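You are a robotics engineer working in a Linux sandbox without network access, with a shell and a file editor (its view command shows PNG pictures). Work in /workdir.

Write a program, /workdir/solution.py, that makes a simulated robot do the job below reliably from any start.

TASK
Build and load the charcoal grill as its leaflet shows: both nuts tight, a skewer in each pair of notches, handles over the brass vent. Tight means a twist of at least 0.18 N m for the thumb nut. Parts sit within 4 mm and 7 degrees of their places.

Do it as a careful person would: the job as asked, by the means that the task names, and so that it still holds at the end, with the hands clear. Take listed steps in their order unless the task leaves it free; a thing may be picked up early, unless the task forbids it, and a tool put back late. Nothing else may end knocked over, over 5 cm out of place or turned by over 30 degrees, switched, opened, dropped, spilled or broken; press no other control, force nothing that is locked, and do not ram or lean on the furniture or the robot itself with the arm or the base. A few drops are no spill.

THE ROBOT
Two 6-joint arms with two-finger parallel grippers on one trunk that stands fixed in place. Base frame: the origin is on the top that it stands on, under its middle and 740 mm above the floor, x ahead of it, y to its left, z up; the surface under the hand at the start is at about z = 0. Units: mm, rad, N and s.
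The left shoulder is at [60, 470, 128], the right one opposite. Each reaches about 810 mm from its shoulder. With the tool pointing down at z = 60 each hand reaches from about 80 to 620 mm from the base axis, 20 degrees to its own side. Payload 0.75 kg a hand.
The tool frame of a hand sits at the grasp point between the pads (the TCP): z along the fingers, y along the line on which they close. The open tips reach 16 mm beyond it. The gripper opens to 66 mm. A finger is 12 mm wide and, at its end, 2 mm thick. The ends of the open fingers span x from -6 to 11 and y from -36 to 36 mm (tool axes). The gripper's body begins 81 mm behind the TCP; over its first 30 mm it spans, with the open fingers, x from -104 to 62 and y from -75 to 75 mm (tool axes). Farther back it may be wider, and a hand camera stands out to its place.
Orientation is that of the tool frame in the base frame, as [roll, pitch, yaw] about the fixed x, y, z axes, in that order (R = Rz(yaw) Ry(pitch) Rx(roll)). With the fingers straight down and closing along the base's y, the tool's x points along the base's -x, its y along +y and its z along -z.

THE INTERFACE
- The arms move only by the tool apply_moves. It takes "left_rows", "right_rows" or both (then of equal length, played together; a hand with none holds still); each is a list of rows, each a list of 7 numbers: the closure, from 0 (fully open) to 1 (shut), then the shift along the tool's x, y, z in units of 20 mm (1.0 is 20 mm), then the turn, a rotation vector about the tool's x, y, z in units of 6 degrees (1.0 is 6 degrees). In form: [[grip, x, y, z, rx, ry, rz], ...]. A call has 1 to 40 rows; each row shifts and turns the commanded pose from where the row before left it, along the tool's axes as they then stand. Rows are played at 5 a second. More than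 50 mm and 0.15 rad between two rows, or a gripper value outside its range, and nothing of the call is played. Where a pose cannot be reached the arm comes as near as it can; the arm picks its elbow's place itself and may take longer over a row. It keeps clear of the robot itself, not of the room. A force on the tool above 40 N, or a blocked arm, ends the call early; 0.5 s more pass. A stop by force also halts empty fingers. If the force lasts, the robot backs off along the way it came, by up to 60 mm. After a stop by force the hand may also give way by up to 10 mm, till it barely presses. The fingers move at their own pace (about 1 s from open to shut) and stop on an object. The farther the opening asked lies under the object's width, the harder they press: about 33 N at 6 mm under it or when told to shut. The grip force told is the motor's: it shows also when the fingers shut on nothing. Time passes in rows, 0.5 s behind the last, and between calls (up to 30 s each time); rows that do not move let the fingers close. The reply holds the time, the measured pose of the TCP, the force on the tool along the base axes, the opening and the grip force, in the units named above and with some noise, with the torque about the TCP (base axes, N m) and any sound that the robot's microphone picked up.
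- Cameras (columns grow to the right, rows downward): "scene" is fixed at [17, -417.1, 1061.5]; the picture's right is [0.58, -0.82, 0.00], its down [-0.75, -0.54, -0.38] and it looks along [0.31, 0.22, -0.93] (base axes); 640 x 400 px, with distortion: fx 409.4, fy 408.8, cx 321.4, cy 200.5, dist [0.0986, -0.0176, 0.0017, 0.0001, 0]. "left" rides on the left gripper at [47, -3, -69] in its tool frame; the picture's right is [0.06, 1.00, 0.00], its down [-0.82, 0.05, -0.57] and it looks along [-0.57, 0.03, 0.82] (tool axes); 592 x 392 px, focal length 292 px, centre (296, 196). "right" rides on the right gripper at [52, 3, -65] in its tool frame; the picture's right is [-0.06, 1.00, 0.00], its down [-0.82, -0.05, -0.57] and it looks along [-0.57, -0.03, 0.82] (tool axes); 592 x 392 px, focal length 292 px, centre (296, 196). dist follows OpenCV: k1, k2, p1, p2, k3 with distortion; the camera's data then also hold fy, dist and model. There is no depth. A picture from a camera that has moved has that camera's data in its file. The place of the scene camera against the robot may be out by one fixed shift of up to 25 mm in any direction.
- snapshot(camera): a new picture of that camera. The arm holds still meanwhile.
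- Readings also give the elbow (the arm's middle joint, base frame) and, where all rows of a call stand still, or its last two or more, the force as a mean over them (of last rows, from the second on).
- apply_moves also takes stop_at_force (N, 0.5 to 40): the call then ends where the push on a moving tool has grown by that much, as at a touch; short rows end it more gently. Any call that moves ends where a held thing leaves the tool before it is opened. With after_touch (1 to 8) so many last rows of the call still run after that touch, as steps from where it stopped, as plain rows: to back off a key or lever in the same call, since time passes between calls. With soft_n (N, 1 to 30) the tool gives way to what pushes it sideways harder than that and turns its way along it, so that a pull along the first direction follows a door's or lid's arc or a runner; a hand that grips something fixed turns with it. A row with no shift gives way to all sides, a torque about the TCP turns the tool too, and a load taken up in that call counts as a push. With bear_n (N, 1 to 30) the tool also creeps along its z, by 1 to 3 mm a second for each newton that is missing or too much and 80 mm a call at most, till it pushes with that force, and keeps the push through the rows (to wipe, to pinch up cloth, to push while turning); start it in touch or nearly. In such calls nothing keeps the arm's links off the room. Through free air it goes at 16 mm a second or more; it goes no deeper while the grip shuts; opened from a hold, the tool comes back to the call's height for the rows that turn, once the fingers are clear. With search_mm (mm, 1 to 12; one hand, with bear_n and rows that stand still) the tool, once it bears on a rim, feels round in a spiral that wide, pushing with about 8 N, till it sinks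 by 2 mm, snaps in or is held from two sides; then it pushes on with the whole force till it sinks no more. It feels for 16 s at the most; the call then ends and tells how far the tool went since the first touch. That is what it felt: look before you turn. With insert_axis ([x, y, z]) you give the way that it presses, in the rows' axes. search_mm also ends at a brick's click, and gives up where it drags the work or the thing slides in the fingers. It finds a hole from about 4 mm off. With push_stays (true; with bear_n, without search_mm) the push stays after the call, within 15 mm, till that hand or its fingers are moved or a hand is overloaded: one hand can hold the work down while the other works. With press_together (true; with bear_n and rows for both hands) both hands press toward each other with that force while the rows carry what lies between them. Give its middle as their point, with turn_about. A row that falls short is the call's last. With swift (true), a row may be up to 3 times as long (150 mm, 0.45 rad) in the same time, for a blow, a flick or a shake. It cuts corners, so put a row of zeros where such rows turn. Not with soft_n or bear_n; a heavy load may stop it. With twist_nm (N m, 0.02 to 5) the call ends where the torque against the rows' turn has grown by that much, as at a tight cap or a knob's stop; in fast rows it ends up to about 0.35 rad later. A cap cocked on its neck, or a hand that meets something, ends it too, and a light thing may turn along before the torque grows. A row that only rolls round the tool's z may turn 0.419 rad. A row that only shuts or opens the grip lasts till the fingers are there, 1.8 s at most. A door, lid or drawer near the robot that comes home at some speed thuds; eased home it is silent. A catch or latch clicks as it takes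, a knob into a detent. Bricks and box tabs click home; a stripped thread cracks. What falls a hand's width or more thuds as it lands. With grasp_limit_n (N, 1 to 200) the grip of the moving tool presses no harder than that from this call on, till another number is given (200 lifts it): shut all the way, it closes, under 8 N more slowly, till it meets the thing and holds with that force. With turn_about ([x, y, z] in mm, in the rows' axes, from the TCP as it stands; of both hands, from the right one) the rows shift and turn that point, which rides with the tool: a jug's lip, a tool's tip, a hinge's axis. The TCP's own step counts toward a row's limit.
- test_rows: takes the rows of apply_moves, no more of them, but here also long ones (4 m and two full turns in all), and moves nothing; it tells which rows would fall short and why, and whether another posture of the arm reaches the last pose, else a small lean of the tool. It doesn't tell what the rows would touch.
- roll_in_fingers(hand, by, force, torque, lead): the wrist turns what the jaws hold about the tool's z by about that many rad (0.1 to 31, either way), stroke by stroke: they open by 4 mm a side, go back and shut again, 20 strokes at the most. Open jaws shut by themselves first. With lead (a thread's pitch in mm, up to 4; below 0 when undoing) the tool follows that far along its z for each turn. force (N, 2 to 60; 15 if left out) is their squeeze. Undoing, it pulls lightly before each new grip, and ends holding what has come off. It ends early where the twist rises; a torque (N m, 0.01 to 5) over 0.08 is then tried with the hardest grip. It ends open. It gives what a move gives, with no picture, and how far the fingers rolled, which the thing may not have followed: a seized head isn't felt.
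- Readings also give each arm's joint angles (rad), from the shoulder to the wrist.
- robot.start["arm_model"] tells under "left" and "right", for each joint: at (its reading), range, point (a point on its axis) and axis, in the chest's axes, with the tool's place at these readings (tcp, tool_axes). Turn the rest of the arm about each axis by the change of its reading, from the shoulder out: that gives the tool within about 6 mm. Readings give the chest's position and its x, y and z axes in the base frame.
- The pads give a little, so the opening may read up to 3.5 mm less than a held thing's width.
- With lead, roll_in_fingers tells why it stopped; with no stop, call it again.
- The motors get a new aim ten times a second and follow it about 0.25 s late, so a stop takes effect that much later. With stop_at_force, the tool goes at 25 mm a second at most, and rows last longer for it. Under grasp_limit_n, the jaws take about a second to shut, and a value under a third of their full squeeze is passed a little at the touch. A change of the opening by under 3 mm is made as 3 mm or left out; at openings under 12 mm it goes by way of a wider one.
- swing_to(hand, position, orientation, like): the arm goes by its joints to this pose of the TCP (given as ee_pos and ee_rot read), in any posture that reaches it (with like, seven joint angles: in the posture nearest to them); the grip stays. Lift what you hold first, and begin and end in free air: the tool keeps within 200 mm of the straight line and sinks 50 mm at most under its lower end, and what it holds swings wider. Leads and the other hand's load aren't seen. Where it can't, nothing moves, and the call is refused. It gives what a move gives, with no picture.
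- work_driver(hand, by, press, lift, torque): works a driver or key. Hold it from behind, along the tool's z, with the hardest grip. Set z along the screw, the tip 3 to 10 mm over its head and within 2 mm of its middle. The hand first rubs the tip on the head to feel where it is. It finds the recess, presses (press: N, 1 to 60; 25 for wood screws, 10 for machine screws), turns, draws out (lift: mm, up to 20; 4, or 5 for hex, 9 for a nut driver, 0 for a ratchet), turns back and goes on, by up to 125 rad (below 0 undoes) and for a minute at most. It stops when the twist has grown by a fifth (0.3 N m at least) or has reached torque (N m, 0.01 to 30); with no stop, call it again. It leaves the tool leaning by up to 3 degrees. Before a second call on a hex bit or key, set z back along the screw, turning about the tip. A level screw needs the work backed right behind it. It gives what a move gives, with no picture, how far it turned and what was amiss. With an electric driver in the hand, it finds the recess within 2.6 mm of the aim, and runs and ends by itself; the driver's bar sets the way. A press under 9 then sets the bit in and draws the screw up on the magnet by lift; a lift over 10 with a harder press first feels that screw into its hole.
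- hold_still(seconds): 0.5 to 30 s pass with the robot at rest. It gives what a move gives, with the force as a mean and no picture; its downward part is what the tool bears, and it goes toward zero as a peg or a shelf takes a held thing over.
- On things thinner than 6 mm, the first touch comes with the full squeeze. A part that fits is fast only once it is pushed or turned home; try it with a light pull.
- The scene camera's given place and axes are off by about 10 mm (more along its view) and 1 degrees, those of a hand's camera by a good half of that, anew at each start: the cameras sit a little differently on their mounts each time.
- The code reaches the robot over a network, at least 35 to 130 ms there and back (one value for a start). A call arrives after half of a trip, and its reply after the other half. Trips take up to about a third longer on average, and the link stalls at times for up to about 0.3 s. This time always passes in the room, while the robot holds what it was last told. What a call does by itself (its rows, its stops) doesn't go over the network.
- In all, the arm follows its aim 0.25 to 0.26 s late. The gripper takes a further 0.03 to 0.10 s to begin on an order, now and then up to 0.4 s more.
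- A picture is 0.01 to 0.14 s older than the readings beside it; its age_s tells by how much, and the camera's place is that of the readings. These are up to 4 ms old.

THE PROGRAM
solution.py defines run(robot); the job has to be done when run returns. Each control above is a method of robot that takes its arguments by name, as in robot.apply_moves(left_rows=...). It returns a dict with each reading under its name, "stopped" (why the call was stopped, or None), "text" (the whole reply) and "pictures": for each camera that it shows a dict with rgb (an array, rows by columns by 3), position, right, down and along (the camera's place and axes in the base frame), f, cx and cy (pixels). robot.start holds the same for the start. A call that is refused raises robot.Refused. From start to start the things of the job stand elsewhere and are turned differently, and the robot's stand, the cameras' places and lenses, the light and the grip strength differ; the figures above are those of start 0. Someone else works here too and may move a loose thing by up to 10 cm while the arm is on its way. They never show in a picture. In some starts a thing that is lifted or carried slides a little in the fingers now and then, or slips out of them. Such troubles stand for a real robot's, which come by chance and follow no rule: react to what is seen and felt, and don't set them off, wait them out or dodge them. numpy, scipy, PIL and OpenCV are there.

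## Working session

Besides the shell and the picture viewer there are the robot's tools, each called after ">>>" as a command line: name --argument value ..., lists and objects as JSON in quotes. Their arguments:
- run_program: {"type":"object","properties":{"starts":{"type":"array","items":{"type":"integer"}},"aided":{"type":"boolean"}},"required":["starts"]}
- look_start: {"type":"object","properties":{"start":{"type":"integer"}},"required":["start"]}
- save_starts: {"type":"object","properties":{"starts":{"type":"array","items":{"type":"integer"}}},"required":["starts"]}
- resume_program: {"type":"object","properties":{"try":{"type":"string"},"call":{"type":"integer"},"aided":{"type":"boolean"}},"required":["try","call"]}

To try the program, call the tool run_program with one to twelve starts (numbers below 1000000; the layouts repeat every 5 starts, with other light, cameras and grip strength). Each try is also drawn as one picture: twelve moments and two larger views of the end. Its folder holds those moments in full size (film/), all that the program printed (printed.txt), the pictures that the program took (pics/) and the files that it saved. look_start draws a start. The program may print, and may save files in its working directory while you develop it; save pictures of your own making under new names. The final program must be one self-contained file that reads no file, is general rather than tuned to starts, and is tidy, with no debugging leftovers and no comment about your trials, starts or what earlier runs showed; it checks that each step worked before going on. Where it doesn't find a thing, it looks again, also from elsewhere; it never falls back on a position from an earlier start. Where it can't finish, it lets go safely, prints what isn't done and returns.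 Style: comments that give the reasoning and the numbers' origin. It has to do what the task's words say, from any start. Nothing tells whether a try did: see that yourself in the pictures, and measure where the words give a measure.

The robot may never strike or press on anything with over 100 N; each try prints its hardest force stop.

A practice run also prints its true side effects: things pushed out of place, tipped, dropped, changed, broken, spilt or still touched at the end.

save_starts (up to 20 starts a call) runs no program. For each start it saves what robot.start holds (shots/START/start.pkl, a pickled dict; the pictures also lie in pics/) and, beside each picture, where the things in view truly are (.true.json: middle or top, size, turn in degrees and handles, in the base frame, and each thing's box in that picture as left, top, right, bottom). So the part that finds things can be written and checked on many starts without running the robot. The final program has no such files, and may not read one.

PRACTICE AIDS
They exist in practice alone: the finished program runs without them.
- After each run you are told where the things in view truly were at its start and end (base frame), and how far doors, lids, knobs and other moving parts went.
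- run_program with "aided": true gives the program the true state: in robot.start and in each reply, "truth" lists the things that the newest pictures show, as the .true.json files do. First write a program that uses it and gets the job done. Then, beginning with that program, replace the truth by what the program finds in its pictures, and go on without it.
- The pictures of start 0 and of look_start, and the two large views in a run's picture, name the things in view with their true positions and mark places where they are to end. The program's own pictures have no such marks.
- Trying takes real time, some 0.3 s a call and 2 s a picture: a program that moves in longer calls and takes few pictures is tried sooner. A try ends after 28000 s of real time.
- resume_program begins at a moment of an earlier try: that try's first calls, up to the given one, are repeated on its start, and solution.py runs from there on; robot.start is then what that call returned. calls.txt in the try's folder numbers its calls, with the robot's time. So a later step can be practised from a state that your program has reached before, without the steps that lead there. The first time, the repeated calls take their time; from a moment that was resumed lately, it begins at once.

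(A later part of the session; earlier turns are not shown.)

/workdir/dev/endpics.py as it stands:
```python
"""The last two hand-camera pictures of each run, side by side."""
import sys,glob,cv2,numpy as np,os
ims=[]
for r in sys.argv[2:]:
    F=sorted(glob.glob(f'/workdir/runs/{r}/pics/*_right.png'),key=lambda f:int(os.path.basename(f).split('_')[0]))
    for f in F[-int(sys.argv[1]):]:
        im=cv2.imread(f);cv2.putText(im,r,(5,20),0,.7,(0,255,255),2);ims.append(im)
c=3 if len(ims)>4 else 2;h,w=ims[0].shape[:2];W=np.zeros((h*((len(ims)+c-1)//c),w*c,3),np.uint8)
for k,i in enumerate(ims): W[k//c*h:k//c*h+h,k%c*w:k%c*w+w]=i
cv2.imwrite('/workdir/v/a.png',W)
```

```bash
cd /workdir && cat src/80_job.py
```

```text
# ---------------------------------------------------------------- the job

# The leaflet's steps: each part and its place in the case's frame, whose -y side has the vent.
STEPS = ([("long brick", flat(54.3 * a, 53.3 * b, FLOOR)) for b in (1, -1) for a in (1, -1)]
         + [("short brick", flat(98 * a, 0, FLOOR, np.pi / 2)) for a in (1, -1)]
         + [("grate", flat(0, 0, HEARTH))]
         + [("log", flat(x, 0, HEARTH + 8, np.pi / 2)) for x in (55, -55, 0)]
         + [("clamp", flat((STUD_X - 15.5) * a, 0, CLAMP_TOP - 15, a * np.pi / 2)) for a in (1, -1)]
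         + [("nut", flat(STUD_X * a, 0, CLAMP_TOP + THREAD)) for a in (1, -1)]
         + [("rest", flat(0, PIN_Y * b, CLAMP_TOP)) for b in (1, -1)]
         + [("skewer", flat(x, 0, CLAMP_TOP + 3, np.pi / 2)) for x in NOTCHES])

# How a part goes in: the turns in which it looks alike, the height over its seat from which it
# is led with care, the height down to which it feels its way, how far the aim goes on past the
# seat, how far above the seat the part may stop, and the opening that lets it go.
Fitting = collections.namedtuple("Fitting", "turns entry feel_to press slack opening")
FITTINGS = {
    "long brick": Fitting((0, 180), HEARTH + 4 - FLOOR, None, 1.5, 4, 28),
    "short brick": Fitting((0, 180), HEARTH + 4 - FLOOR, None, 1.5, 4, 28),
    "grate": Fitting((0, 180), 54, None, 1.5, 4, 48),
    "log": Fitting((0, 180), 46, None, -4, 11, 35),  # let go early: fingers on its ribs would drag the grate
    "clamp": Fitting((0,), 13.5, 5, 1.5, 4, 65),  # it meets its stud 12.7 mm above its seat
    "nut": Fitting(range(0, 360, 30), 4, None, 1.5, 2, 36),
    "rest": Fitting((0, 180), 13, 5, 1.5, 4, 24),  # it meets the clamps' pins 12 mm above its seat
    "skewer": Fitting((0,), 9, None, -0.5, 4, 18),  # pressed down, it would see-saw on the near rest
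}

# Rests lie on the clamps' pins and skewers in the rests' notches: those points, in their own parts' frames.
BEARINGS = {"rest": ("clamp", [(x, 15.5, 15) for x in (-PIN_Y, PIN_Y)]),
            "skewer": ("rest", [(x, 0, 12) for x in NOTCHES])}

# Where a part is tried when it catches: a sunflower spiral with about 1.2 mm between neighbours,
# since a clamp has 1 mm of play on its stud.
TRIALS = [(0, 0)] + [0.65 * np.sqrt(k + 1) * turn(z=2.4 * k)[:2, 0] for k in range(1, 20)]

Track = collections.namedtuple("Track", "over near lead_in seat finish")


def rolled(kind, T, *degrees):
    """A part's poses when turned about its long axis by these angles, either way."""
    middle = shift(*SHAPES[kind].centre)
    return [T @ middle @ turn(x=way * angle * DEG) @ inv(middle) for angle in degrees for way in (1, -1)]


def tracks(kind, place):
    """For each way round that the part may lie, its poses on the way in, in the case's frame."""
    a, b = np.sign(place[:2, 3])
    seats, found = [place @ turn(z=angle * DEG) for angle in FITTINGS[kind].turns], []
    if kind == "skewer":
        # Its rod has 16 flats. Let go on the edge between two, it would start rolling.
        seats = rolled(kind, place, 10)
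    for seat in seats:
        entry = shift(z=FITTINGS[kind].entry) @ seat
        near, rise, lead_in = shift(z=10) @ entry, shift(z=17), [shift(z=2.5) @ entry]
        if kind == "long brick":
            # It comes down over the hearth and goes sideways to the wall. Two in a row have
            # only 3 mm of play, so it bears lightly on the case's end all the way.
            near, rise = shift(-4 * a, -22 * b) @ entry, shift(z=60)
            lead_in = [shift(2.5 * a, y * b) @ entry for y in (-22, -8, 1)]
            seat = shift(x=1.5 * a) @ seat
        elif kind == "short brick":
            # It comes down askew; turning square then pushes the long bricks out to the walls.
            near, rise = shift(x=-40 * a) @ entry @ turn(z=40 * DEG), shift(z=60)
            lead_in = [shift(x=-40 * a) @ entry, entry]
        elif kind == "clamp":
            rise = shift(-45 * a, 0, 19)  # from there the camera sees the stud beside it
        elif kind == "skewer":
            lead_in = [shift(z=6) @ seat, shift(z=0.5) @ seat]
        # A nut is turned by a sixth of a turn, bearing down, so that it bites before it is let go.
        finish = [seat @ flat(0, 0, -2.5, -by) for by in np.linspace(0.1, 1, 7) if kind == "nut"]
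        found.append(Track(rise @ near, near, lead_in, seat, finish))
    return found


class Job(Bench):
    """Builds and loads the grill."""

    def __init__(self, robot):
        super().__init__(robot)
        self.case = None
        self.placed = None  # the part that is in its place but not yet found good

    def begin(self):
        """Finds the kit and takes the case as the frame of the work, with the brass vent on its -y side."""
        views = self.survey()
        if "case" in self.missing:
            raise Trouble("the case was not found")
        case = next(b for b in self.loose if b.kind == "case")
        plate = np.array([(x, -66.5, z) for x in range(-36, 37, 6) for z in (26, 47)])
        for tried in range(8):
            if tried > 1:  # the survey showed it on neither side
                views = views + self.look_at(self.right, carry(case.T, plate.mean(0)), -case.T[:3, 1])
            dbg(' vent', tried, tints(colours(views, self.scene, case, plate))["brass"].sum())
            if tints(colours(views, self.scene, case, plate))["brass"].sum() > 8:
                self.case = case
                self.loose.remove(case)
                self.built.append(case)
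                return
            case.T = case.T @ turn(z=np.pi)
        raise Trouble("the vent was not seen")

    def grill(self):
        """Case, bricks and clamps as one body, and the rest of the scene."""
        firm = [b for b in self.built if b.kind in ("case", "long brick", "short brick", "clamp")]
        shape = Shape([carry(inv(self.case.T) @ b.T, solid) for b in firm for solid in b.shape.solids], 4)
        return Body("case", self.case.T, shape=shape), [b for b in self.scene if b not in firm]

    def grill_has_moved(self, view, place):
        grill, others = self.grill()
        share = refit([view], others, grill, RESTING)
        dbg(' sight', between(self.case.T @ place, grill.T @ place) * [1, 1, 1, 57, 57, 57], support([view], others, grill))
        return (len(view.visible(grill, others)) > 40
                and (share < 0.45 or norm(((grill.T - self.case.T) @ place)[:2, 3]) > 2.5))

    def look_at_grill(self):
        return [view for side in (1, -1)
                for view in self.look_at(self.right, carry(self.case.T, (0, 0, 80)), side * self.case.T[:3, 0])]

    def locate_grill(self, views):
        """Measures the grill anew from two sides: it stands loose and may have been nudged or moved."""
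        grill, others = self.grill()
        guesses = []
        for _ in range(3):
            views, grill.T = views + self.look_at_grill(), self.case.T
            share = refit(views, others, grill, RESTING, guesses)
            dbg(' grill', between(self.case.T, grill.T) * [1, 1, 1, 57, 57, 57], share)
            if share > 0.5:
                change = between(self.case.T, grill.T)
                if norm(change[:2]) + STUD_X * abs(change[5]) < 1.5:
                    change *= 0.4  # so small a change is mostly noise
                move = self.case.T @ step(change) @ inv(self.case.T)
                for body in self.built + [self.placed] * bool(self.placed):
                    body.T = move @ body.T
                return views
            area = np.repeat(self.case.T[:2, 3], 2) + (-270, 270, -270, 270)
            guesses = [T @ turn(z=np.pi * (T[:3, 0] @ self.case.T[:3, 0] < 0))
                       for _, T in Survey(views, [], area).candidates("case", grill.shape, np.eye(4), 4)]
        raise Trouble("the grill is not to be seen")

    def room_to_build(self, body, track, grip):
        """The right arm's least leeway on the track with this grip; far below 0 if the hand would touch something."""
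        arm, fitting = self.right, FITTINGS[body.kind]
        poses = [track.near, *track.lead_in, shift(z=max(0, -fitting.press)) @ track.seat]
        leeway = min(arm.leeway(arm.joints_for(self.case.T @ T @ grip)) for T in poses + track.finish[::3])
        free = leeway > -8 and self.fits(arm, body, self.case.T @ poses[-1], grip, fitting.opening - 4, -1)
        return leeway if free else leeway - 100

    def grips_for(self, body, place):
        """The best grips with which the right hand can build the part in."""
        found, ways_in = [], tracks(body.kind, place)
        for grip in grips(body.kind):
            if grip.awkwardness > min([FAIR] + [best.awkwardness + 1.7 for best in found[:1]]):
                break
            if any(self.room_to_build(body, track, grip.T) > 2 for track in ways_in):
                found.append(grip)
        return found

    def fetch(self, kind, place):
        """Gets a part of this kind into the right hand, if need be by way of a better spot."""
        for _ in range(10):
            if kind in self.missing:
                self.search(kind)
            # One that lies amiss on the grill has to be put right; else the nearest to the right arm is best.
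            parts = sorted((b for b in self.loose if b.kind == kind), key=lambda b: norm(b.T[:2, 3] - (60, -300)))
            parts = [b for b in parts if b.T[2, 3] > FLOOR - 4 and norm((b.T - self.case.T)[:2, 3]) < 140] or parts
            for body in (b for b in parts if not b.toppled):
                wanted = self.grips_for(body, place)
                for _ in range(3):
                    grip = next(self.ways_to_take(self.right, body, body.T, wanted), None)
                    if grip:
                        return self.take(self.right, body, grip)
                    if not self.relocate(body, wanted):
                        break
            if not any(self.free_up(body) for body in parts):
                break
        raise Trouble(f"no hand gets a grip on the {kind}")

    def free_up(self, body):
        """Sets a toppled part upright, or else moves a neighbour out of its way; False if neither can be done."""
        remedy = {"long brick": self.stand_up, "short brick": self.stand_up,
                  "rest": self.roll_up, "nut": self.turn_over}.get(body.kind)
        if body.toppled and remedy and remedy(body):
            self.lose(body)
            return True
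        gaps = {b: gap(b.shape, b.T, body.with_room) for b in self.loose
                if b is not body and not b.toppled and b.kind != "skewer"}  # food stays on its tray
        return any(self.relocate(b, grips(b.kind)[:12]) for b in sorted(gaps, key=gaps.get) if gaps[b] < 20)

    def lined_up(self, place, bearer, points):
        """The place, moved onto the line through the two bearings that belong to it."""
        near, far = sorted((min(carry(inv(self.case.T @ place) @ b.T, points), key=lambda p: abs(p[1]))
                            for b in self.built if b.kind == bearer), key=lambda p: p[0])
        dbg(' pins', near, far)
        return place @ flat(*(near + far)[:2] * (0.25, 0.5), 0, np.arctan2(*(far - near)[1::-1]))

    def put_in(self, place):
        """Leads the part in the right hand into its place and lets go."""
        arm, body = self.right, self.right.held
        fitting, correction = FITTINGS[body.kind], np.eye(4)

        def tool_for(T):
            return self.case.T @ correction @ T @ inv(arm.hold)

        track = max(tracks(body.kind, place), key=lambda t: (min(8, self.room_to_build(body, t, inv(arm.hold))),
                                                             -abs(arm.joints_for(tool_for(t.seat))[5])))
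        self.travel(arm, self.raised(arm, tool_for(track.over), 0))
        if self.grill_has_moved(self.measure_hold(arm), place):
            self.locate_grill([])
            self.travel(arm, self.raised(arm, tool_for(track.over), 0))
        if body.kind == "clamp":
            # Seen from nearly the same posture, the stud shares the arm's remaining error.
            case, others = Body("case", self.case.T), [b for b in self.scene if b is not self.case]
            fit([arm.look()], others, {case: np.r_[2, 2, FIXED[2:]]}, slack=FIXED)
            correction = inv(self.case.T) @ case.T
            dbg(' stud', correction[:3, 3] @ place[:3, :3])
        arm.glide(tool_for(track.near), learn=True)
        view = self.measure_hold(arm)
        if body.kind == "skewer":
            # The rests have lengthwise play, so they are measured in the same picture as the skewer.
            fit([view], self.scene, {b: np.r_[2, FIXED[1:]] for b in self.built if b.kind == "rest"}, slack=FIXED)
            dbgv(view, self.things, 'rests')
        if body.kind in BEARINGS:
            correction = self.lined_up(place, *BEARINGS[body.kind]) @ inv(place)
        for T in track.lead_in:
            if "brick" not in body.kind:
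                arm.settle(tool_for(T))
            elif arm.glide(tool_for(T), pace=6) > 8:
                raise Trouble(f"the {body.kind} meets something on its way in")
        goal = self.case.T @ correction @ track.seat
        dbg(' led in', between(goal, body.T))
        self.lower_into(arm, goal, fitting)
        self.placed = body
        if track.finish:
            arm.glide(*map(tool_for, track.finish))
        self.let_go(arm, fitting.opening)
        body.T = goal

    def lower_into(self, arm, goal, fitting):
        """Lowers the held part into its seat; where it catches, lifts it and tries a little aside."""
        above = fitting.entry
        for x, y in TRIALS:
            spot = goal @ shift(x, y)
            if x or y:
                free = shift(z=min(above + 1, fitting.entry) + 2.5) @ spot @ inv(arm.hold)
                arm.glide(shift(z=6) @ arm.tool, shift(z=10) @ free)
                arm.settle(free)
            if fitting.feel_to is None or arm.feel_down(arm.held.T[2, 3] - goal[2, 3] - fitting.feel_to):
                self.lower(arm, spot, fitting.press)
            above = arm.held.T[2, 3] - goal[2, 3]
            dbg(' lowered', round(x, 1), round(y, 1), above, between(goal, arm.held.T), arm.opening)
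            if above < fitting.slack:
                # The hand is down, but the part may have stayed behind, sliding in the fingers.
                self.measure_hold(arm)
                off = between(goal, arm.held.T)
                if off[2] < max(fitting.slack, 4) and norm(off[3:5]) < 8 * DEG:
                    return
        raise Trouble(f"the {arm.held.kind} does not go in")

    def misfit(self, body, place):
        """How far a part has come to rest off its place, in multiples of the 4 mm and 7 degrees allowed."""
        views = [self.right.look()]
        for _ in range(2):
            views = self.locate_grill(views)
            goal = min((self.case.T @ place @ turn(z=t * DEG) for t in FITTINGS[body.kind].turns),
                       key=lambda T: norm(between(T, body.T)[3:]))
            middle = shift(*body.shape.centre)
            rolls = rolled(body.kind, goal, *{"skewer": (34, 56, 79), "log": (16,)}.get(body.kind, ()))
            share = refit(views, self.scene, body, TUMBLED, rolls + beside(goal, 6))
            off = between(goal @ middle, body.T @ middle)
            dbg(' placed', body.kind, off * [1, 1, 1, 57, 57, 57], share)
            dbgv(views[-3:], self.things, 'placed')
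            # A skewer turns freely on its rod, and a log's roll is measured only to about 6 degrees.
            off[3] *= {"skewer": 0, "log": 7 / (7 + 6)}.get(body.kind, 1)
            if body.kind == "long brick":
                off[0] *= 2  # it has to leave room for its neighbour
            misfit = max(norm(off[:3]) / 4, norm(off[3:]) / (7 * DEG)) if share > 0.5 else np.inf
            if misfit < 0.8:
                break
        return misfit, goal

    def install(self, kind, place):
        """Does one step of the leaflet and checks it."""
        if not self.placed:
            self.fetch(kind, place)
            self.put_in(place)
        body = self.placed
        if kind == "nut":
            misfit, goal = 0 if self.tighten(self.right, body) else np.inf, body.T
        else:
            misfit, goal = self.misfit(body, place)
        self.placed = None
        if misfit == np.inf:
            self.lose(body)
        elif misfit > 1 and kind == "log":
            # Wedged against a rib, it would keep its roll in the fingers; the table lays it flat again.
            self.relocate(body, self.grips_for(body, place))
        if misfit > 2 or misfit > 1 and any(self.ways_to_take(self.right, body, body.T, self.grips_for(body, place))):
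            raise Trouble(f"the {kind} does not sit in its place")
        if misfit > 1:
            print(f"A {kind} sits a little off its place, where the fingers can't get at it.")
        body.T = goal
        self.loose.remove(body)
        self.built.append(body)

    def tighten(self, arm, nut):
        """Screws a started nut down till it lies on its clamp and has twice borne the full twist.

        Returns False if the nut is not on its stud.
        """
        borne, spread = 0, np.array([2, 2, 3, 1e-3, 1e-3, 1e-3])
        for _ in range(20):
            views = [arm.look()]
            if refit(views, self.scene, nut, spread) < 0.5:
                nut.T = self.case.T @ shift(np.sign((inv(self.case.T) @ nut.T)[0, 3]) * STUD_X, 0, nut.T[2, 3])
                views = self.locate_grill(views)
                if refit(views, self.scene, nut, spread) < 0.5:
                    return False
            height = nut.T[2, 3] - CLAMP_TOP
            dbg(' nut', (inv(self.case.T) @ nut.T)[:3, 3], height, borne, support(views, self.scene, nut))
            dbgv(views[0], self.things, 'nut')
            if borne > 1 and height < THREAD / 2:
                # The nut drags its clamp round by a few degrees, and with it the pins for the rests.
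                clamp = min((b for b in self.built if b.kind == "clamp"), key=lambda b: norm((b.T - nut.T)[:3, 3]))
                dbg(' clamp', (before := clamp.T)[:3, 3])
                refit(self.locate_grill(views), self.scene, clamp, RESTING / 10)
                dbg(' clamp', between(before, clamp.T) * [1, 1, 1, 57, 57, 57])
                return True
            # The wrist's axis goes through the nut, as upright as the elbow's room allows.
            upright = shift(*nut.T[:3, 3] + (0, 0, 2)) @ DOWN @ shift(z=-16)
            T = self.raised(arm, upright @ turn(z=-arm.joints_for(upright)[5]), 0)
            # The open fingertips circle at 24 mm. Were they to touch the clamp, they would drag it round.
            floor = CLAMP_TOP + 17 + 24 * norm(T[:2, 2])
            T[2, 3] = max(T[2, 3], CLAMP_TOP + 20, floor + 1)
            arm.set_fingers(40)
            self.travel(arm, self.raised(arm, T, 20))
            arm.settle(T)
            arm.set_fingers(40)  # eases the arm, which would else sink as soon as the wrist turns
            if borne or self.run_down(arm, nut, floor):
                arm.spin(-1)
                borne = borne + 1 if arm.twist() else 0
            arm.glide(self.raised(arm, arm.tool @ turn(z=-arm.q[5] / 2), 25))
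        raise Trouble("a nut does not get tight")

    @staticmethod
    def run_down(arm, nut, floor):
        """Turns the nut by up to three full strokes of the wrist; True if it begins to resist."""
        start = arm.tool
        for _ in range(3):
            arm.spin(-2.7)
            arm.set_fingers(0)
            resists = arm.spin(2.7, PITCH, twist_nm=0.12)
            dbg('  stroke', arm.q[5], arm.opening, (arm.tool - nut.T)[:3, 3], bool(resists), arm.tool[2, 3] - CLAMP_TOP)
            nut.T = shift(z=-PITCH * (arm.q[5] + 2.7) / (2 * np.pi)) @ nut.T
            arm.set_fingers(40)
            # A hand that has crept off the stud's axis would drag the loose case along.
            if resists or norm((arm.tool - start)[:2, 3]) > 2 or arm.tool[2, 3] < floor:
                break
        return bool(resists)

    # ---- coping with trouble

    def recover(self):
        """Gets both hands empty and clear, and finds again what has fallen."""
        for arm in (self.right, self.left):
            arm.wait(1)
            body = arm.held
            if body and not arm.lost_hold and body is not self.placed:
                self.lift_clear(arm)
                self.put_aside(arm)
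                continue
            arm.held = None
            arm.set_fingers(min(arm.opening + 12, 66) if arm.closure == 1 else arm.opening)
            self.lift_clear(arm)
            if body and body is not self.placed:
                self.lose(body)

    def attempt(self, action, *arguments):
        """Tries an action till it works, recovering after each trouble; False if it never does."""
        for tried in range(8):
            try:
                if tried:
                    self.recover()
                action(*arguments)
                return True
            except (Trouble, self.right.robot.Refused) as trouble:
                dbg('TROUBLE', trouble, self)
                print(f"Trouble: {trouble}.")
        return False

    def withdraw(self):
        self.recover()
        self.park(self.right)
        self.park(self.left)


def run(robot):
    job, steps = Job(robot), list(STEPS)
    if job.attempt(job.begin):
        while steps and job.attempt(job.install, *steps[0]):
            steps.pop(0)
    job.attempt(job.withdraw)
    print("Not done: " + ", ".join(kind for kind, _ in steps) if steps else "The grill is built and loaded.")
```

```bash
cd /workdir && cat src/60_arm.py src/20_parts.py
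```

```text
# ---------------------------------------------------------------- moving one arm

class Trouble(Exception):
    """A step did not work out."""


@functools.lru_cache(maxsize=None)
def hand_shape(opening):
    """Fingers, slide bar, camera, bracket and wrist in the tool frame."""
    return Shape(finger_solids(opening) + [box(-25, 25, -75, 75, -115, -81), box(25, 64, -25, 25, -115, -64),
                                           box(-104, -25, -35, 35, -150, -93), box(-40, 40, -40, 40, -230, -115)], 8)


class Arm:
    """One arm, moved by where its tool truly is to be."""

    def __init__(self, robot, side):
        self.robot, self.side, self.outward = robot, side, 1 if side == "left" else -1
        reading = self.reading(robot.start)
        mount = inv(reading) @ View.stated_pose(robot.start["pictures"][side])
        self.calibration = Calibration(shift(60, 470 * self.outward, 128), mount)
        self.aim, self.aim_known = reading, False  # the commanded pose, in the readings' terms
        self.closure, self.at_ease = 0.0, True
        self.elbow_room = np.inf  # from the shoulder to a wall beside it
        self.learnt_lag = np.zeros((2, 6))  # per joint, for turning down and up
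        self.held, self.hold = None, None  # the part in the fingers and its pose in the tool frame
        self.origin = None  # where that part was taken from
        self.note(robot.start)

    def reading(self, reply):
        return pose(reply[self.side + "_ee_pos"], Rotation.from_euler("xyz", reply[self.side + "_ee_rot"]).as_matrix())

    def note(self, reply):
        self.q = self.calibration.read_joints(self.reading(reply))
        self.opening, self.angles = reply[self.side + "_opening"], reply[self.side + "_joint angles"]
        if self.held:
            self.held.T = self.tool @ self.hold

    @property
    def tool(self):
        return self.calibration.tool(self.q)

    @property
    def lost_hold(self):
        return bool(self.held) and self.opening < PARTS[self.held.kind].width / 4

    def joints_for(self, T):
        return self.calibration.joints_for(T)

    def leeway(self, q):
        """The room that a posture leaves, in mm: for the elbow before a wall's sill, and for the
        joints (50 mm to the rad) before limits that lie a little inside their ranges."""
        elbow_out = self.outward * (300 * np.sin(q[1]) + 27) * np.sin(q[0]) + 24 * abs(np.cos(q[0])) + 87
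        spare = np.minimum(q - (-2, -0.9, 0.62, -2.5, 0.3, -2.9), (2, 1.15, 2.9, 2.5, 2.1, 2.9) - q)
        return min(self.elbow_room - elbow_out, 50 * spare.min())

    def reaches(self, T, leeway=0):
        return self.leeway(self.joints_for(T)) > leeway

    def lag(self, q, ways):
        """How far the aim must lead each joint for it to reach q, turning in these ways (-1 to 1).

        Shoulder and elbow sag by 2.7 mrad per N m. Friction holds every joint back by a few
        mrad more; what these figures miss is learnt from the readings.
        """
        torques = weight_torques(q, PARTS[self.held.kind].mass if self.held else 0)
        friction = np.array([1.7, 4.5 + 1.25 * abs(torques[1]), 8, 2, 4, 2]) / 1000
        down, up = self.learnt_lag
        return ways * friction - torques * [0, 0.0027, 0.0027, 0, 0, 0] + down + (up - down) * (1 + ways) / 2

    def row(self, d=np.zeros(6)):
        return [self.closure, *(d / np.repeat((20, 6 * DEG), 3)).tolist()]

    def apply(self, rows, **options):
        """Plays rows; returns why the robot stopped early, if it did."""
        for k in range(0, len(rows), 40):
            reply = self.robot.apply_moves(**{self.side + "_rows": rows[k:k + 40]}, **options)
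            self.note(reply)
            if "arm leant on" in reply["text"] and self.leeway(self.q) > -6:
                self.elbow_room -= 8
            if reply["stopped"]:
                self.aim, self.aim_known, self.at_ease = self.reading(reply), False, False
                return reply["stopped"]
        return None

    def play(self, aims, still=0):
        """Leads the aim through these postures, in rows that keep under the limits for a row."""
        poses = [self.aim]
        for q in aims:
            start = self.calibration.read_joints(poses[-1])
            for count in itertools.count(1):
                leg = [self.calibration.read_pose(p) for p in np.linspace(start, q, count + 1)]
                if all(norm(d[:3]) < 35 and norm(d[3:]) < 0.13 for d in map(between, leg, leg[1:])):
                    break
            poses += leg[1:]
        poses += poses[-1:] * still
        self.aim, self.at_ease = poses[-1], False
        stopped = self.apply([self.row(d) for d in map(between, poses, poses[1:])])
        if self.lost_hold:
            raise Trouble(f"a {self.held.kind} slipped out of the fingers")
        if stopped:
            raise Trouble(f"the {self.side} arm was {stopped}")

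    def spin(self, to, lead=0.0, **options):
        """Turns the last joint alone to an angle, advancing by `lead` a turn; returns why it stopped early."""
        angle = to - self.calibration.read_joints(self.aim)[5]
        advance, roll = np.array([[0, 0, lead / (2 * np.pi), 0, 0, 0], [0, 0, 0, 0, 0, 1]]) * angle
        count = int(abs(angle) / 0.3) + 1
        self.aim = self.aim @ step(advance + roll)
        return self.apply([self.row(advance)] * bool(lead) + [self.row(roll / count)] * count, **options)

    def neutral_aim(self):
        """The aim at which the arm stays where it is without pushing on anything."""
        return self.calibration.read_pose(self.q + self.lag(self.q, 0))

    def reset_aim(self):
        """Sets the commanded pose outright: the robot doesn't tell it, and a sum of many rows drifts."""
        self.aim = self.neutral_aim()
        self.note(self.robot.swing_to(hand=self.side, position=self.aim[:3, 3].tolist(), like=list(self.angles),
                                      orientation=Rotation.from_matrix(self.aim[:3, :3]).as_euler("xyz").tolist()))
        self.aim_known = True

    def swing(self, postures):
        """Goes through the postures by the joints, in free air."""
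        if not self.aim_known:
            self.reset_aim()
        self.play([q + self.lag(q, np.sign(q - before)) for before, q in zip([self.q, *postures], postures)], still=2)

    def glide(self, *poses, pace=10, learn=False):
        """Moves the tool straight from pose to pose at up to `pace` mm a row; returns how far off it ends.

        The soft joints overshoot a jerk, so each leg first takes up their friction, and the last one ends slowly.
        """
        if not all(self.reaches(T, -8) for T in poses):
            raise Trouble(f"the {self.side} arm can't reach there")
        q, aims = self.q, [self.calibration.read_joints(self.aim)]
        for start, end in zip([self.tool, *poses], poses):
            way = between(start, end)
            left = length = max(norm(way[:3]), 100 * norm(way[3:]), 0.1)
            while left:
                after = max(left - pace, 0.4 * left * (end is poses[-1] and left > 0.7))
                before, q = q, self.joints_for(start @ step(way * (1 - after / length)))
                ways = np.clip((q - before) * length / (left - after) / 0.002, -1, 1)
                if left == length:
                    aims += list(np.linspace(aims[-1], before + self.lag(before, ways), 3)[1:])
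                aims.append(q + self.lag(q, ways))
                left = after
        self.play(aims[1:], still=1)
        miss = norm((self.tool - poses[-1])[:3, 3])
        if learn and self.aim_known and miss < 6:  # a greater miss comes from a touch
            share = 0.18 + 0.1 * np.outer((-1, 1), ways)
            self.learnt_lag = np.clip(self.learnt_lag + share * (q - self.q), -0.008, 0.008)
            dbg('LAG', self.side, self.held and self.held.kind, self.q, ways, self.calibration.read_joints(self.aim), length)
        dbg('   glide', (self.tool[:3, 3] - poses[-1][:3, 3]).round(1), np.degrees(between(poses[-1], self.tool)[3:]).round(1), ((q - self.q) * 1000).round(1), ways.round())
        return miss

    def settle(self, T, tolerance=0.7):
        """Comes down to T through free air, and again from above while the readings lie beside it."""
        self.glide(T, learn=True)
        for _ in range(3):
            if norm((self.tool[:3, 3] - T[:3, 3]) * (1, 1, 0.5)) > tolerance:
                self.glide(shift(z=6) @ T, T, learn=True)

    def feel_down(self, distance):
        """Goes on down after a descent, in short steps; False as soon as the tool lags behind.

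        No joint turns back meanwhile, so friction stays as it is and only a touch adds to the lag.
        """
        lag = 0
        for _ in range(round(distance / 1.5)):
            start = self.tool
            change = self.joints_for(shift(z=-1.5) @ start) - self.joints_for(start)
            self.play([self.calibration.read_joints(self.aim) + change])
            lag = max(0, lag + 1.5 + (self.tool - start)[2, 3])
            dbg('    feel', (self.tool - start)[:3, 3], round(lag, 1))
            if lag > 2:  # from 3.5 mm on a clamp tips in the fingers
                return False
        return True

    def set_fingers(self, opening, squeeze=200):
        """Works the fingers, first easing the arm so that it neither sinks nor springs aside."""
        before = self.aim
        if not self.at_ease:
            self.aim, self.at_ease = self.neutral_aim(), True
        easing = self.row(between(before, self.aim))
        self.closure = float(np.clip(1 - opening / 66, 0, 1))
        self.apply([easing, self.row(), self.row()], grasp_limit_n=squeeze)

    def wait(self, seconds):
        self.note(self.robot.hold_still(seconds=seconds))

    def twist(self):
        """Turns the nut between the fingers on a little; True if it bears the twist asked for."""
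        reply = self.robot.roll_in_fingers(hand=self.side, by=2.0, force=40, lead=PITCH, torque=TWIST)
        self.note(reply)
        self.aim, self.aim_known, self.at_ease = self.neutral_aim(), False, True
        self.set_fingers(46)
        slipping = re.search(r"slip, at about ([0-9.]+)", reply["text"])
        return "rose to the torque" in reply["text"] or bool(slipping) and float(slipping[1]) >= 0.2

    def look(self):
        return View(self.robot.snapshot(camera=self.side)["pictures"][self.side], self.calibration, self.opening)


# ---------------------------------------------------------------- the kit
# Sizes are those of the kit's parts, in mm. Each part's frame lies under its middle.

def case_solids():
    solids = [box(-110.5, 110.5, -65.5, 65.5, 11, FLOOR),
              loft((-87.7, 87.7, -42.7, 42.7, FLOOR), (-87.7, 87.7, -42.7, 42.7, HEARTH - 2.2),
                   (-86.2, 86.2, -41.2, 41.2, HEARTH))]
    wall = ((3, 11), (3, RIM - 2), (1.7, RIM))  # its thickness at three heights
    for s in (-1, 1):
        solids += [loft(*[(-110.5, 110.5, s * 65.5, s * (65.5 - t), z) for t, z in wall]),
                   loft(*[(s * 110.5, s * (110.5 - t), -65.5, 65.5, z) for t, z in wall]),
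                   box(s * 110.5, s * 136, -13.6, 13.6, 11, 20),
                   lathe(s * STUD_X, 0, (6.05, 20), (6.05, BRICK_TOP)),
                   lathe(s * STUD_X, 0, (2.9, BRICK_TOP), (2.9, STUD_TOP - 0.5), sides=12)]
    return solids


def grate_solids():
    solids = []
    for s in (-1, 1):
        solids += [box(-86.5, 86.5, s * 34, s * 41.5, 0, 8), box(s * 79, s * 86.5, -34, 34, 0, 8)]
        solids += [box(s * x - 1.75, s * x + 1.75, -34, 34, 0, 18) for x in (17.5, 37.5, 72.5)]
        solids += [box(s * x - 2.75, s * x + 2.75, -34, 34, 0, 8) for x in (5.5, 27.5, 49.5, 60.5)]
    return solids


def log_solids():
    section = ((15, 13), (-15, 13), (7.5, 0), (-7.5, 0), (7.5, 26), (-7.5, 26))
    return [np.array([[x, y, z] for x in (-34.7, 34.7) for y, z in section])]


def clamp_solids():
    """Length along x; the pins lie toward +y and the hole, for whose rim a thin disc stands, toward -y."""
    solids = [box(-66.3, 66.3, -27.5, 27.5, 12, 15), lathe(0, -15.5, (3.9, 14), (3.9, 15.15), sides=24)]
    for s in (-1, 1):
        solids += [box(s * 63.3, s * 66.3, -27.5, 27.5, 0, 12),
                   lathe(s * PIN_Y, 15.5, (2.5, 15), (2.5, 25.5), (1.7, 27), sides=12)]
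    return solids


def rest_solids():
    solids = [box(-88, 88, -7, 7, 0, 12)]
    solids += [box(s * 88, s * 104, t * 3.4, t * 7, 0, 12) for s in (-1, 1) for t in (-1, 1)]
    gaps = (-90, *NOTCHES, 90)
    return solids + [loft((a + 3, b - 3, -3, 3, 12), (a + 8, b - 8, -3, 3, 20)) for a, b in zip(gaps, gaps[1:])]


def skewer_solids():
    """The frame lies under the middle cube; the handle points toward -x."""
    def rod(radius, x0, x1):
        return lathe(0, ROD, (radius, x0), (radius, x1), sides=12)[:, [2, 0, 1]]

    return ([box(x - 8.75, x + 8.75, -10.6, 10.6, 0.5, 20.5) for x in (-29, 0, 29)]
            + [rod(8.7, -20, 20), rod(2, -68.5, 69.5), box(-98.5, -68.5, -4.1, 4.1, 8.7, 12.3)])


FLOOR, HEARTH, RIM, BRICK_TOP, CLAMP_TOP, STUD_TOP = 16.5, 40.5, 62.5, 94.5, 97.3, 107
TRAY, ROD = 4, 10.5  # the skewers lie this high, on a tray, and their rods this much higher
STUD_X, PIN_Y, NOTCHES = 125, 54, (-63, -21, 21, 63)
PITCH, THREAD = 1.0, 6.7  # a nut goes down 1 mm a turn, and this far from where it first bites
TWIST = 0.23  # N m: safely over the 0.18 asked for, and under the 0.28 at which the pads slip on a nut
SHAPES = {
    "case": Shape(case_solids(), 4),
    "long brick": Shape([box(-53, 53, -9, 9, 0, 78)]),
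    "short brick": Shape([box(-43, 43, -9, 9, 0, 78)]),
    "grate": Shape(grate_solids(), 5),
    "log": Shape(log_solids(), crease=70 * DEG),
    "clamp": Shape(clamp_solids()),
    # A thin disc stands for the mouth of the nut's blind hole.
    "nut": Shape([lathe(0, 0, (12.8, 0), (12.8, 13), (10.2, 16), sides=32),
                  lathe(0, 0, (4, -0.15), (4, 1), sides=24)]),
    "rest": Shape(rest_solids()),
    "skewer": Shape(skewer_solids()),
    # An A3 sheet that leans back by 30 degrees; its frame lies at the middle of its foot.
    "leaflet": Shape([carry(turn(y=30 * DEG), box(0, 2, -210, 210, 0, 297))], 6),
    # The hand cameras see only a wall's foot; higher up, room is left for a window sill.
    "wall": Shape([box(0, 200, -900, 900, -100, 900), box(-60, 0, -900, 900, 370, 900)], 500),
    "room for hands": Shape([box(-70, 70, -90, 90, -110, 188)], 10),  # round a brick that lies flat
    "clutter": Shape([box(0, 900, -900, 900, -200, 0)], 500),
    "mast": Shape([lathe(0, 0, (55, 0), (55, 60), sides=8), lathe(0, 0, (30, 60), (30, 900), sides=8)], 30),
    "arm stand": Shape([lathe(0, 0, (105, 0), (105, 25), (70, 80), (70, 170))], 30),
}
ROLLS_ALIKE = {"long brick": 180, "short brick": 180, "skewer": 180, "log": 60}  # degrees about its x
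FALLEN_NUT = [shift(z=16) @ turn(x=np.pi)] + [  # on its head, or on its rim
    flat(0, 0, 12.8, yaw * DEG) @ turn(x=np.pi / 2) @ shift(z=-8) for yaw in range(0, 360, 30)]

# How a part is taken: where the fingertips go in its frame, the tool's turns about the vertical
# in degrees, the part's width between the fingers, the openings to come with, and, for a tight
# spot, how far the grip may slide along the part (mm) and lean across it (degrees).
Part = collections.namedtuple("Part", "mass tips turns width openings slide lean squeeze", defaults=[200])
PARTS = {
    "long brick": Part(0.15, (0, 0, 54), (0, 180), 18, (44, 30), 30, 6),
    "short brick": Part(0.12, (0, 0, 54), (0, 180), 18, (44, 30), 24, 6),
    "grate": Part(0.15, (0, 0, 10), (90, 270), 38.5, (52,), 20, 6),
    "log": Part(0.03, (0, 0, 8), (0, 180), 30, (50, 40), 20, 12),
    "clamp": Part(0.08, (0, 0, 4), (0, 180), 55, (66,), 40, 6),
    "nut": Part(0.03, (0, 0, 3), range(0, 360, 30), 25.6, (46, 34), 0, 0),
    "rest": Part(0.08, (0, 0, 2.5), (0, 180), 14, (34, 22), 76, 24),
    "skewer": Part(0.03, (-80, 0, 5), (0,), 8, (22,), 0, 24, 10),  # the full squeeze can break its handle
}
```

```bash
cd /workdir && python dev/endpics.py 1 $(ls runs | grep ^084_) && cat runs/084_start124/printed.txt | head -40 && cat runs/084_start116/printed.txt | head -20
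```

```text
Trouble: a short brick slipped out of the fingers.
Trouble: a short brick slipped out of the fingers.
Trouble: a short brick slipped out of the fingers.
Trouble: a grate was not where it had been.
Trouble: a clamp was not where it had been.
Trouble: a nut does not get tight.
The grill is built and loaded.
Trouble: a clamp was not where it had been.
Trouble: a clamp was not where it had been.
Trouble: the right arm can't reach there.
The grill is built and loaded.
```

View /workdir/v/a.png

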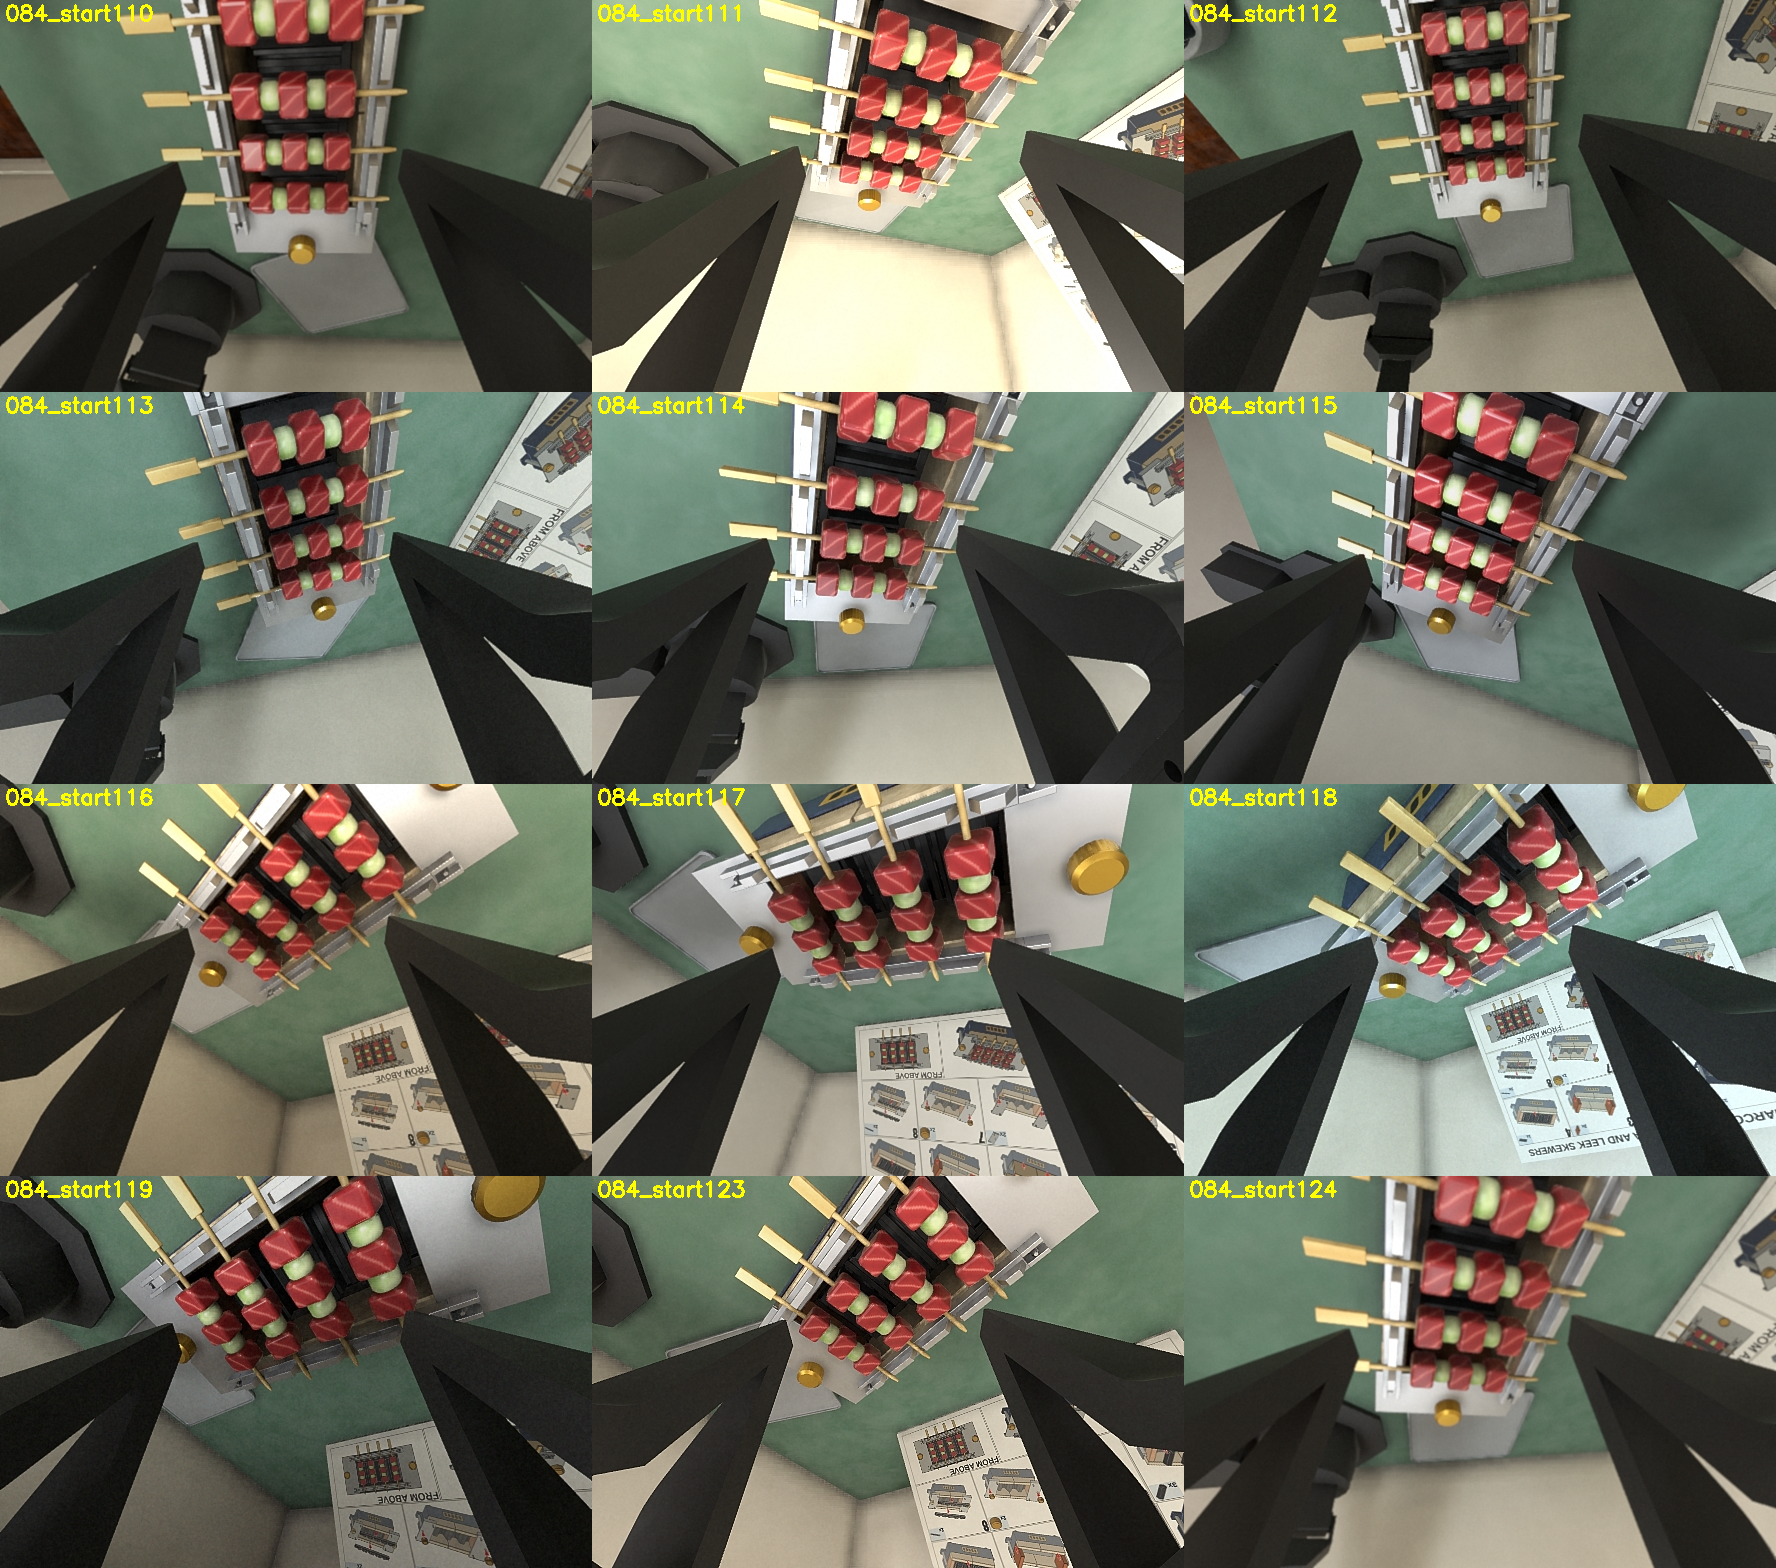

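>>> run_program --starts '[124,116]' --aided true

```text
start 124: the program ran to its end; ended at 2602 s after 1166 calls; force stops 0; side effects: none; picture: runs/085_start124/film.png
truly, at the start (base frame, mm): grill case middle [271.0, -159.0, 53.0], turned -98.0 degrees; long firebrick middle [287.0, 47.0, 39.0], turned -21.0 degrees; long firebrick middle [170.0, 137.0, 39.0], turned -10.0 degrees; long firebrick middle [423.0, 56.0, 39.0], turned 1.0 degrees; long firebrick middle [419.0, 111.0, 39.0], turned -6.0 degrees; short firebrick middle [306.0, 122.0, 39.0], turned -12.0 degrees; short firebrick middle [483.0, 150.0, 39.0], turned -2.0 degrees; fire grate middle [509.0, -459.0, 9.0], turned -58.0 degrees; charcoal log middle [491.0, -27.0, 13.0], turned 10.0 degrees; charcoal log middle [492.0, -137.0, 13.0], turned -2.0 degrees; charcoal log middle [486.0, -267.0, 13.0], turned -9.0 degrees; brick clamp middle [306.0, 261.0, 14.0], turned -108.0 degrees; brick clamp middle [522.0, 247.0, 14.0], turned -108.0 degrees; skewer rest middle [399.0, -93.0, 10.0], turned -89.0 degrees; skewer rest middle [440.0, -94.0, 10.0], turned -91.0 degrees; tuna skewer middle [299.0, -405.0, 15.0], turned -92.0 degrees
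truly, at the end (base frame, mm): grill case middle [271.0, -160.0, 53.0], turned -98.0 degrees; long firebrick middle [316.0, -221.0, 55.0], turned -98.0 degrees; long firebrick middle [331.0, -113.0, 55.0], turned -98.0 degrees; long firebrick middle [211.0, -206.0, 55.0], turned 82.0 degrees; long firebrick middle [227.0, -99.0, 55.0], turned -98.0 degrees; short firebrick middle [284.0, -64.0, 55.0], turned 172.0 degrees; fire grate middle [269.0, -159.0, 49.0], turned 82.0 degrees; charcoal log middle [272.0, -160.0, 60.0], turned 82.0 degrees; charcoal log middle [279.0, -106.0, 60.0], turned -97.0 degrees; charcoal log middle [263.0, -213.0, 60.0], turned -98.0 degrees; brick clamp middle [256.0, -267.0, 95.0], turned -98.0 degrees; brick clamp middle [287.0, -51.0, 95.0], turned 82.0 degrees; skewer rest middle [325.0, -167.0, 107.0], turned -98.0 degrees; skewer rest middle [219.0, -152.0, 107.0], turned -98.0 degrees; tuna skewer middle [266.0, -95.0, 110.0], turned -99.0 degrees; tuna skewer middle [258.0, -137.0, 110.0], turned -99.0 degrees
Trouble: a long brick slipped out of the fingers.
Trouble: a grate was not where it had been.
Trouble: a log slipped out of the fingers.
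Trouble: a nut was not where it had been.

start 116: the program ran to its end; ended at 1993 s after 990 calls; force stops 0; side effects: none; picture: runs/085_start116/film.png
truly, at the start (base frame, mm): grill case middle [286.0, -145.0, 53.0], turned -78.0 degrees; long firebrick middle [182.0, 18.0, 39.0], turned 6.0 degrees; long firebrick middle [187.0, 81.0, 39.0], turned -29.0 degrees; long firebrick middle [460.0, 85.0, 39.0], turned -5.0 degrees; long firebrick middle [365.0, 133.0, 39.0], turned 1.0 degrees; short firebrick middle [159.0, 186.0, 39.0], turned 18.0 degrees; short firebrick middle [437.0, 221.0, 39.0], turned -21.0 degrees; fire grate middle [527.0, -399.0, 9.0], turned -82.0 degrees; charcoal log middle [496.0, 6.0, 13.0], turned 5.0 degrees; charcoal log middle [504.0, -94.0, 13.0], turned 5.0 degrees; charcoal log middle [515.0, -245.0, 13.0], turned 20.0 degrees; brick clamp middle [172.0, 288.0, 14.0], turned -65.0 degrees; brick clamp middle [382.0, 326.0, 14.0], turned -87.0 degrees; skewer rest middle [401.0, -82.0, 10.0], turned -79.0 degrees; skewer rest middle [458.0, -57.0, 10.0], turned -88.0 degrees; tuna skewer middle [350.0, -379.0, 15.0], turned -85.0 degrees
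truly, at the end (base frame, mm): grill case middle [286.0, -145.0, 53.0], turned -78.0 degrees; long firebrick middle [349.0, -187.0, 55.0], turned 102.0 degrees; long firebrick middle [327.0, -81.0, 55.0], turned -78.0 degrees; long firebrick middle [223.0, -103.0, 55.0], turned -78.0 degrees; long firebrick middle [244.0, -209.0, 55.0], turned 102.0 degrees; short firebrick middle [267.0, -49.0, 55.0], turned -168.0 degrees; charcoal log middle [274.0, -93.0, 60.0], turned -79.0 degrees; brick clamp middle [308.0, -253.0, 95.0], turned -78.0 degrees; brick clamp middle [264.0, -37.0, 95.0], turned 102.0 degrees; skewer rest middle [339.0, -135.0, 107.0], turned -78.0 degrees; skewer rest middle [233.0, -157.0, 107.0], turned -78.0 degrees; tuna skewer middle [259.0, -87.0, 110.0], turned -79.0 degrees; tuna skewer middle [267.0, -129.0, 110.0], turned -78.0 degrees; tuna skewer middle [274.0, -170.0, 110.0], turned -78.0 degrees; tuna skewer middle [283.0, -211.0, 110.0], turned -78.0 degrees; thumb nut middle [311.0, -268.0, 105.0], turned 32.0 degrees
Trouble: a clamp was not where it had been.
Trouble: a clamp was not where it had been.
```

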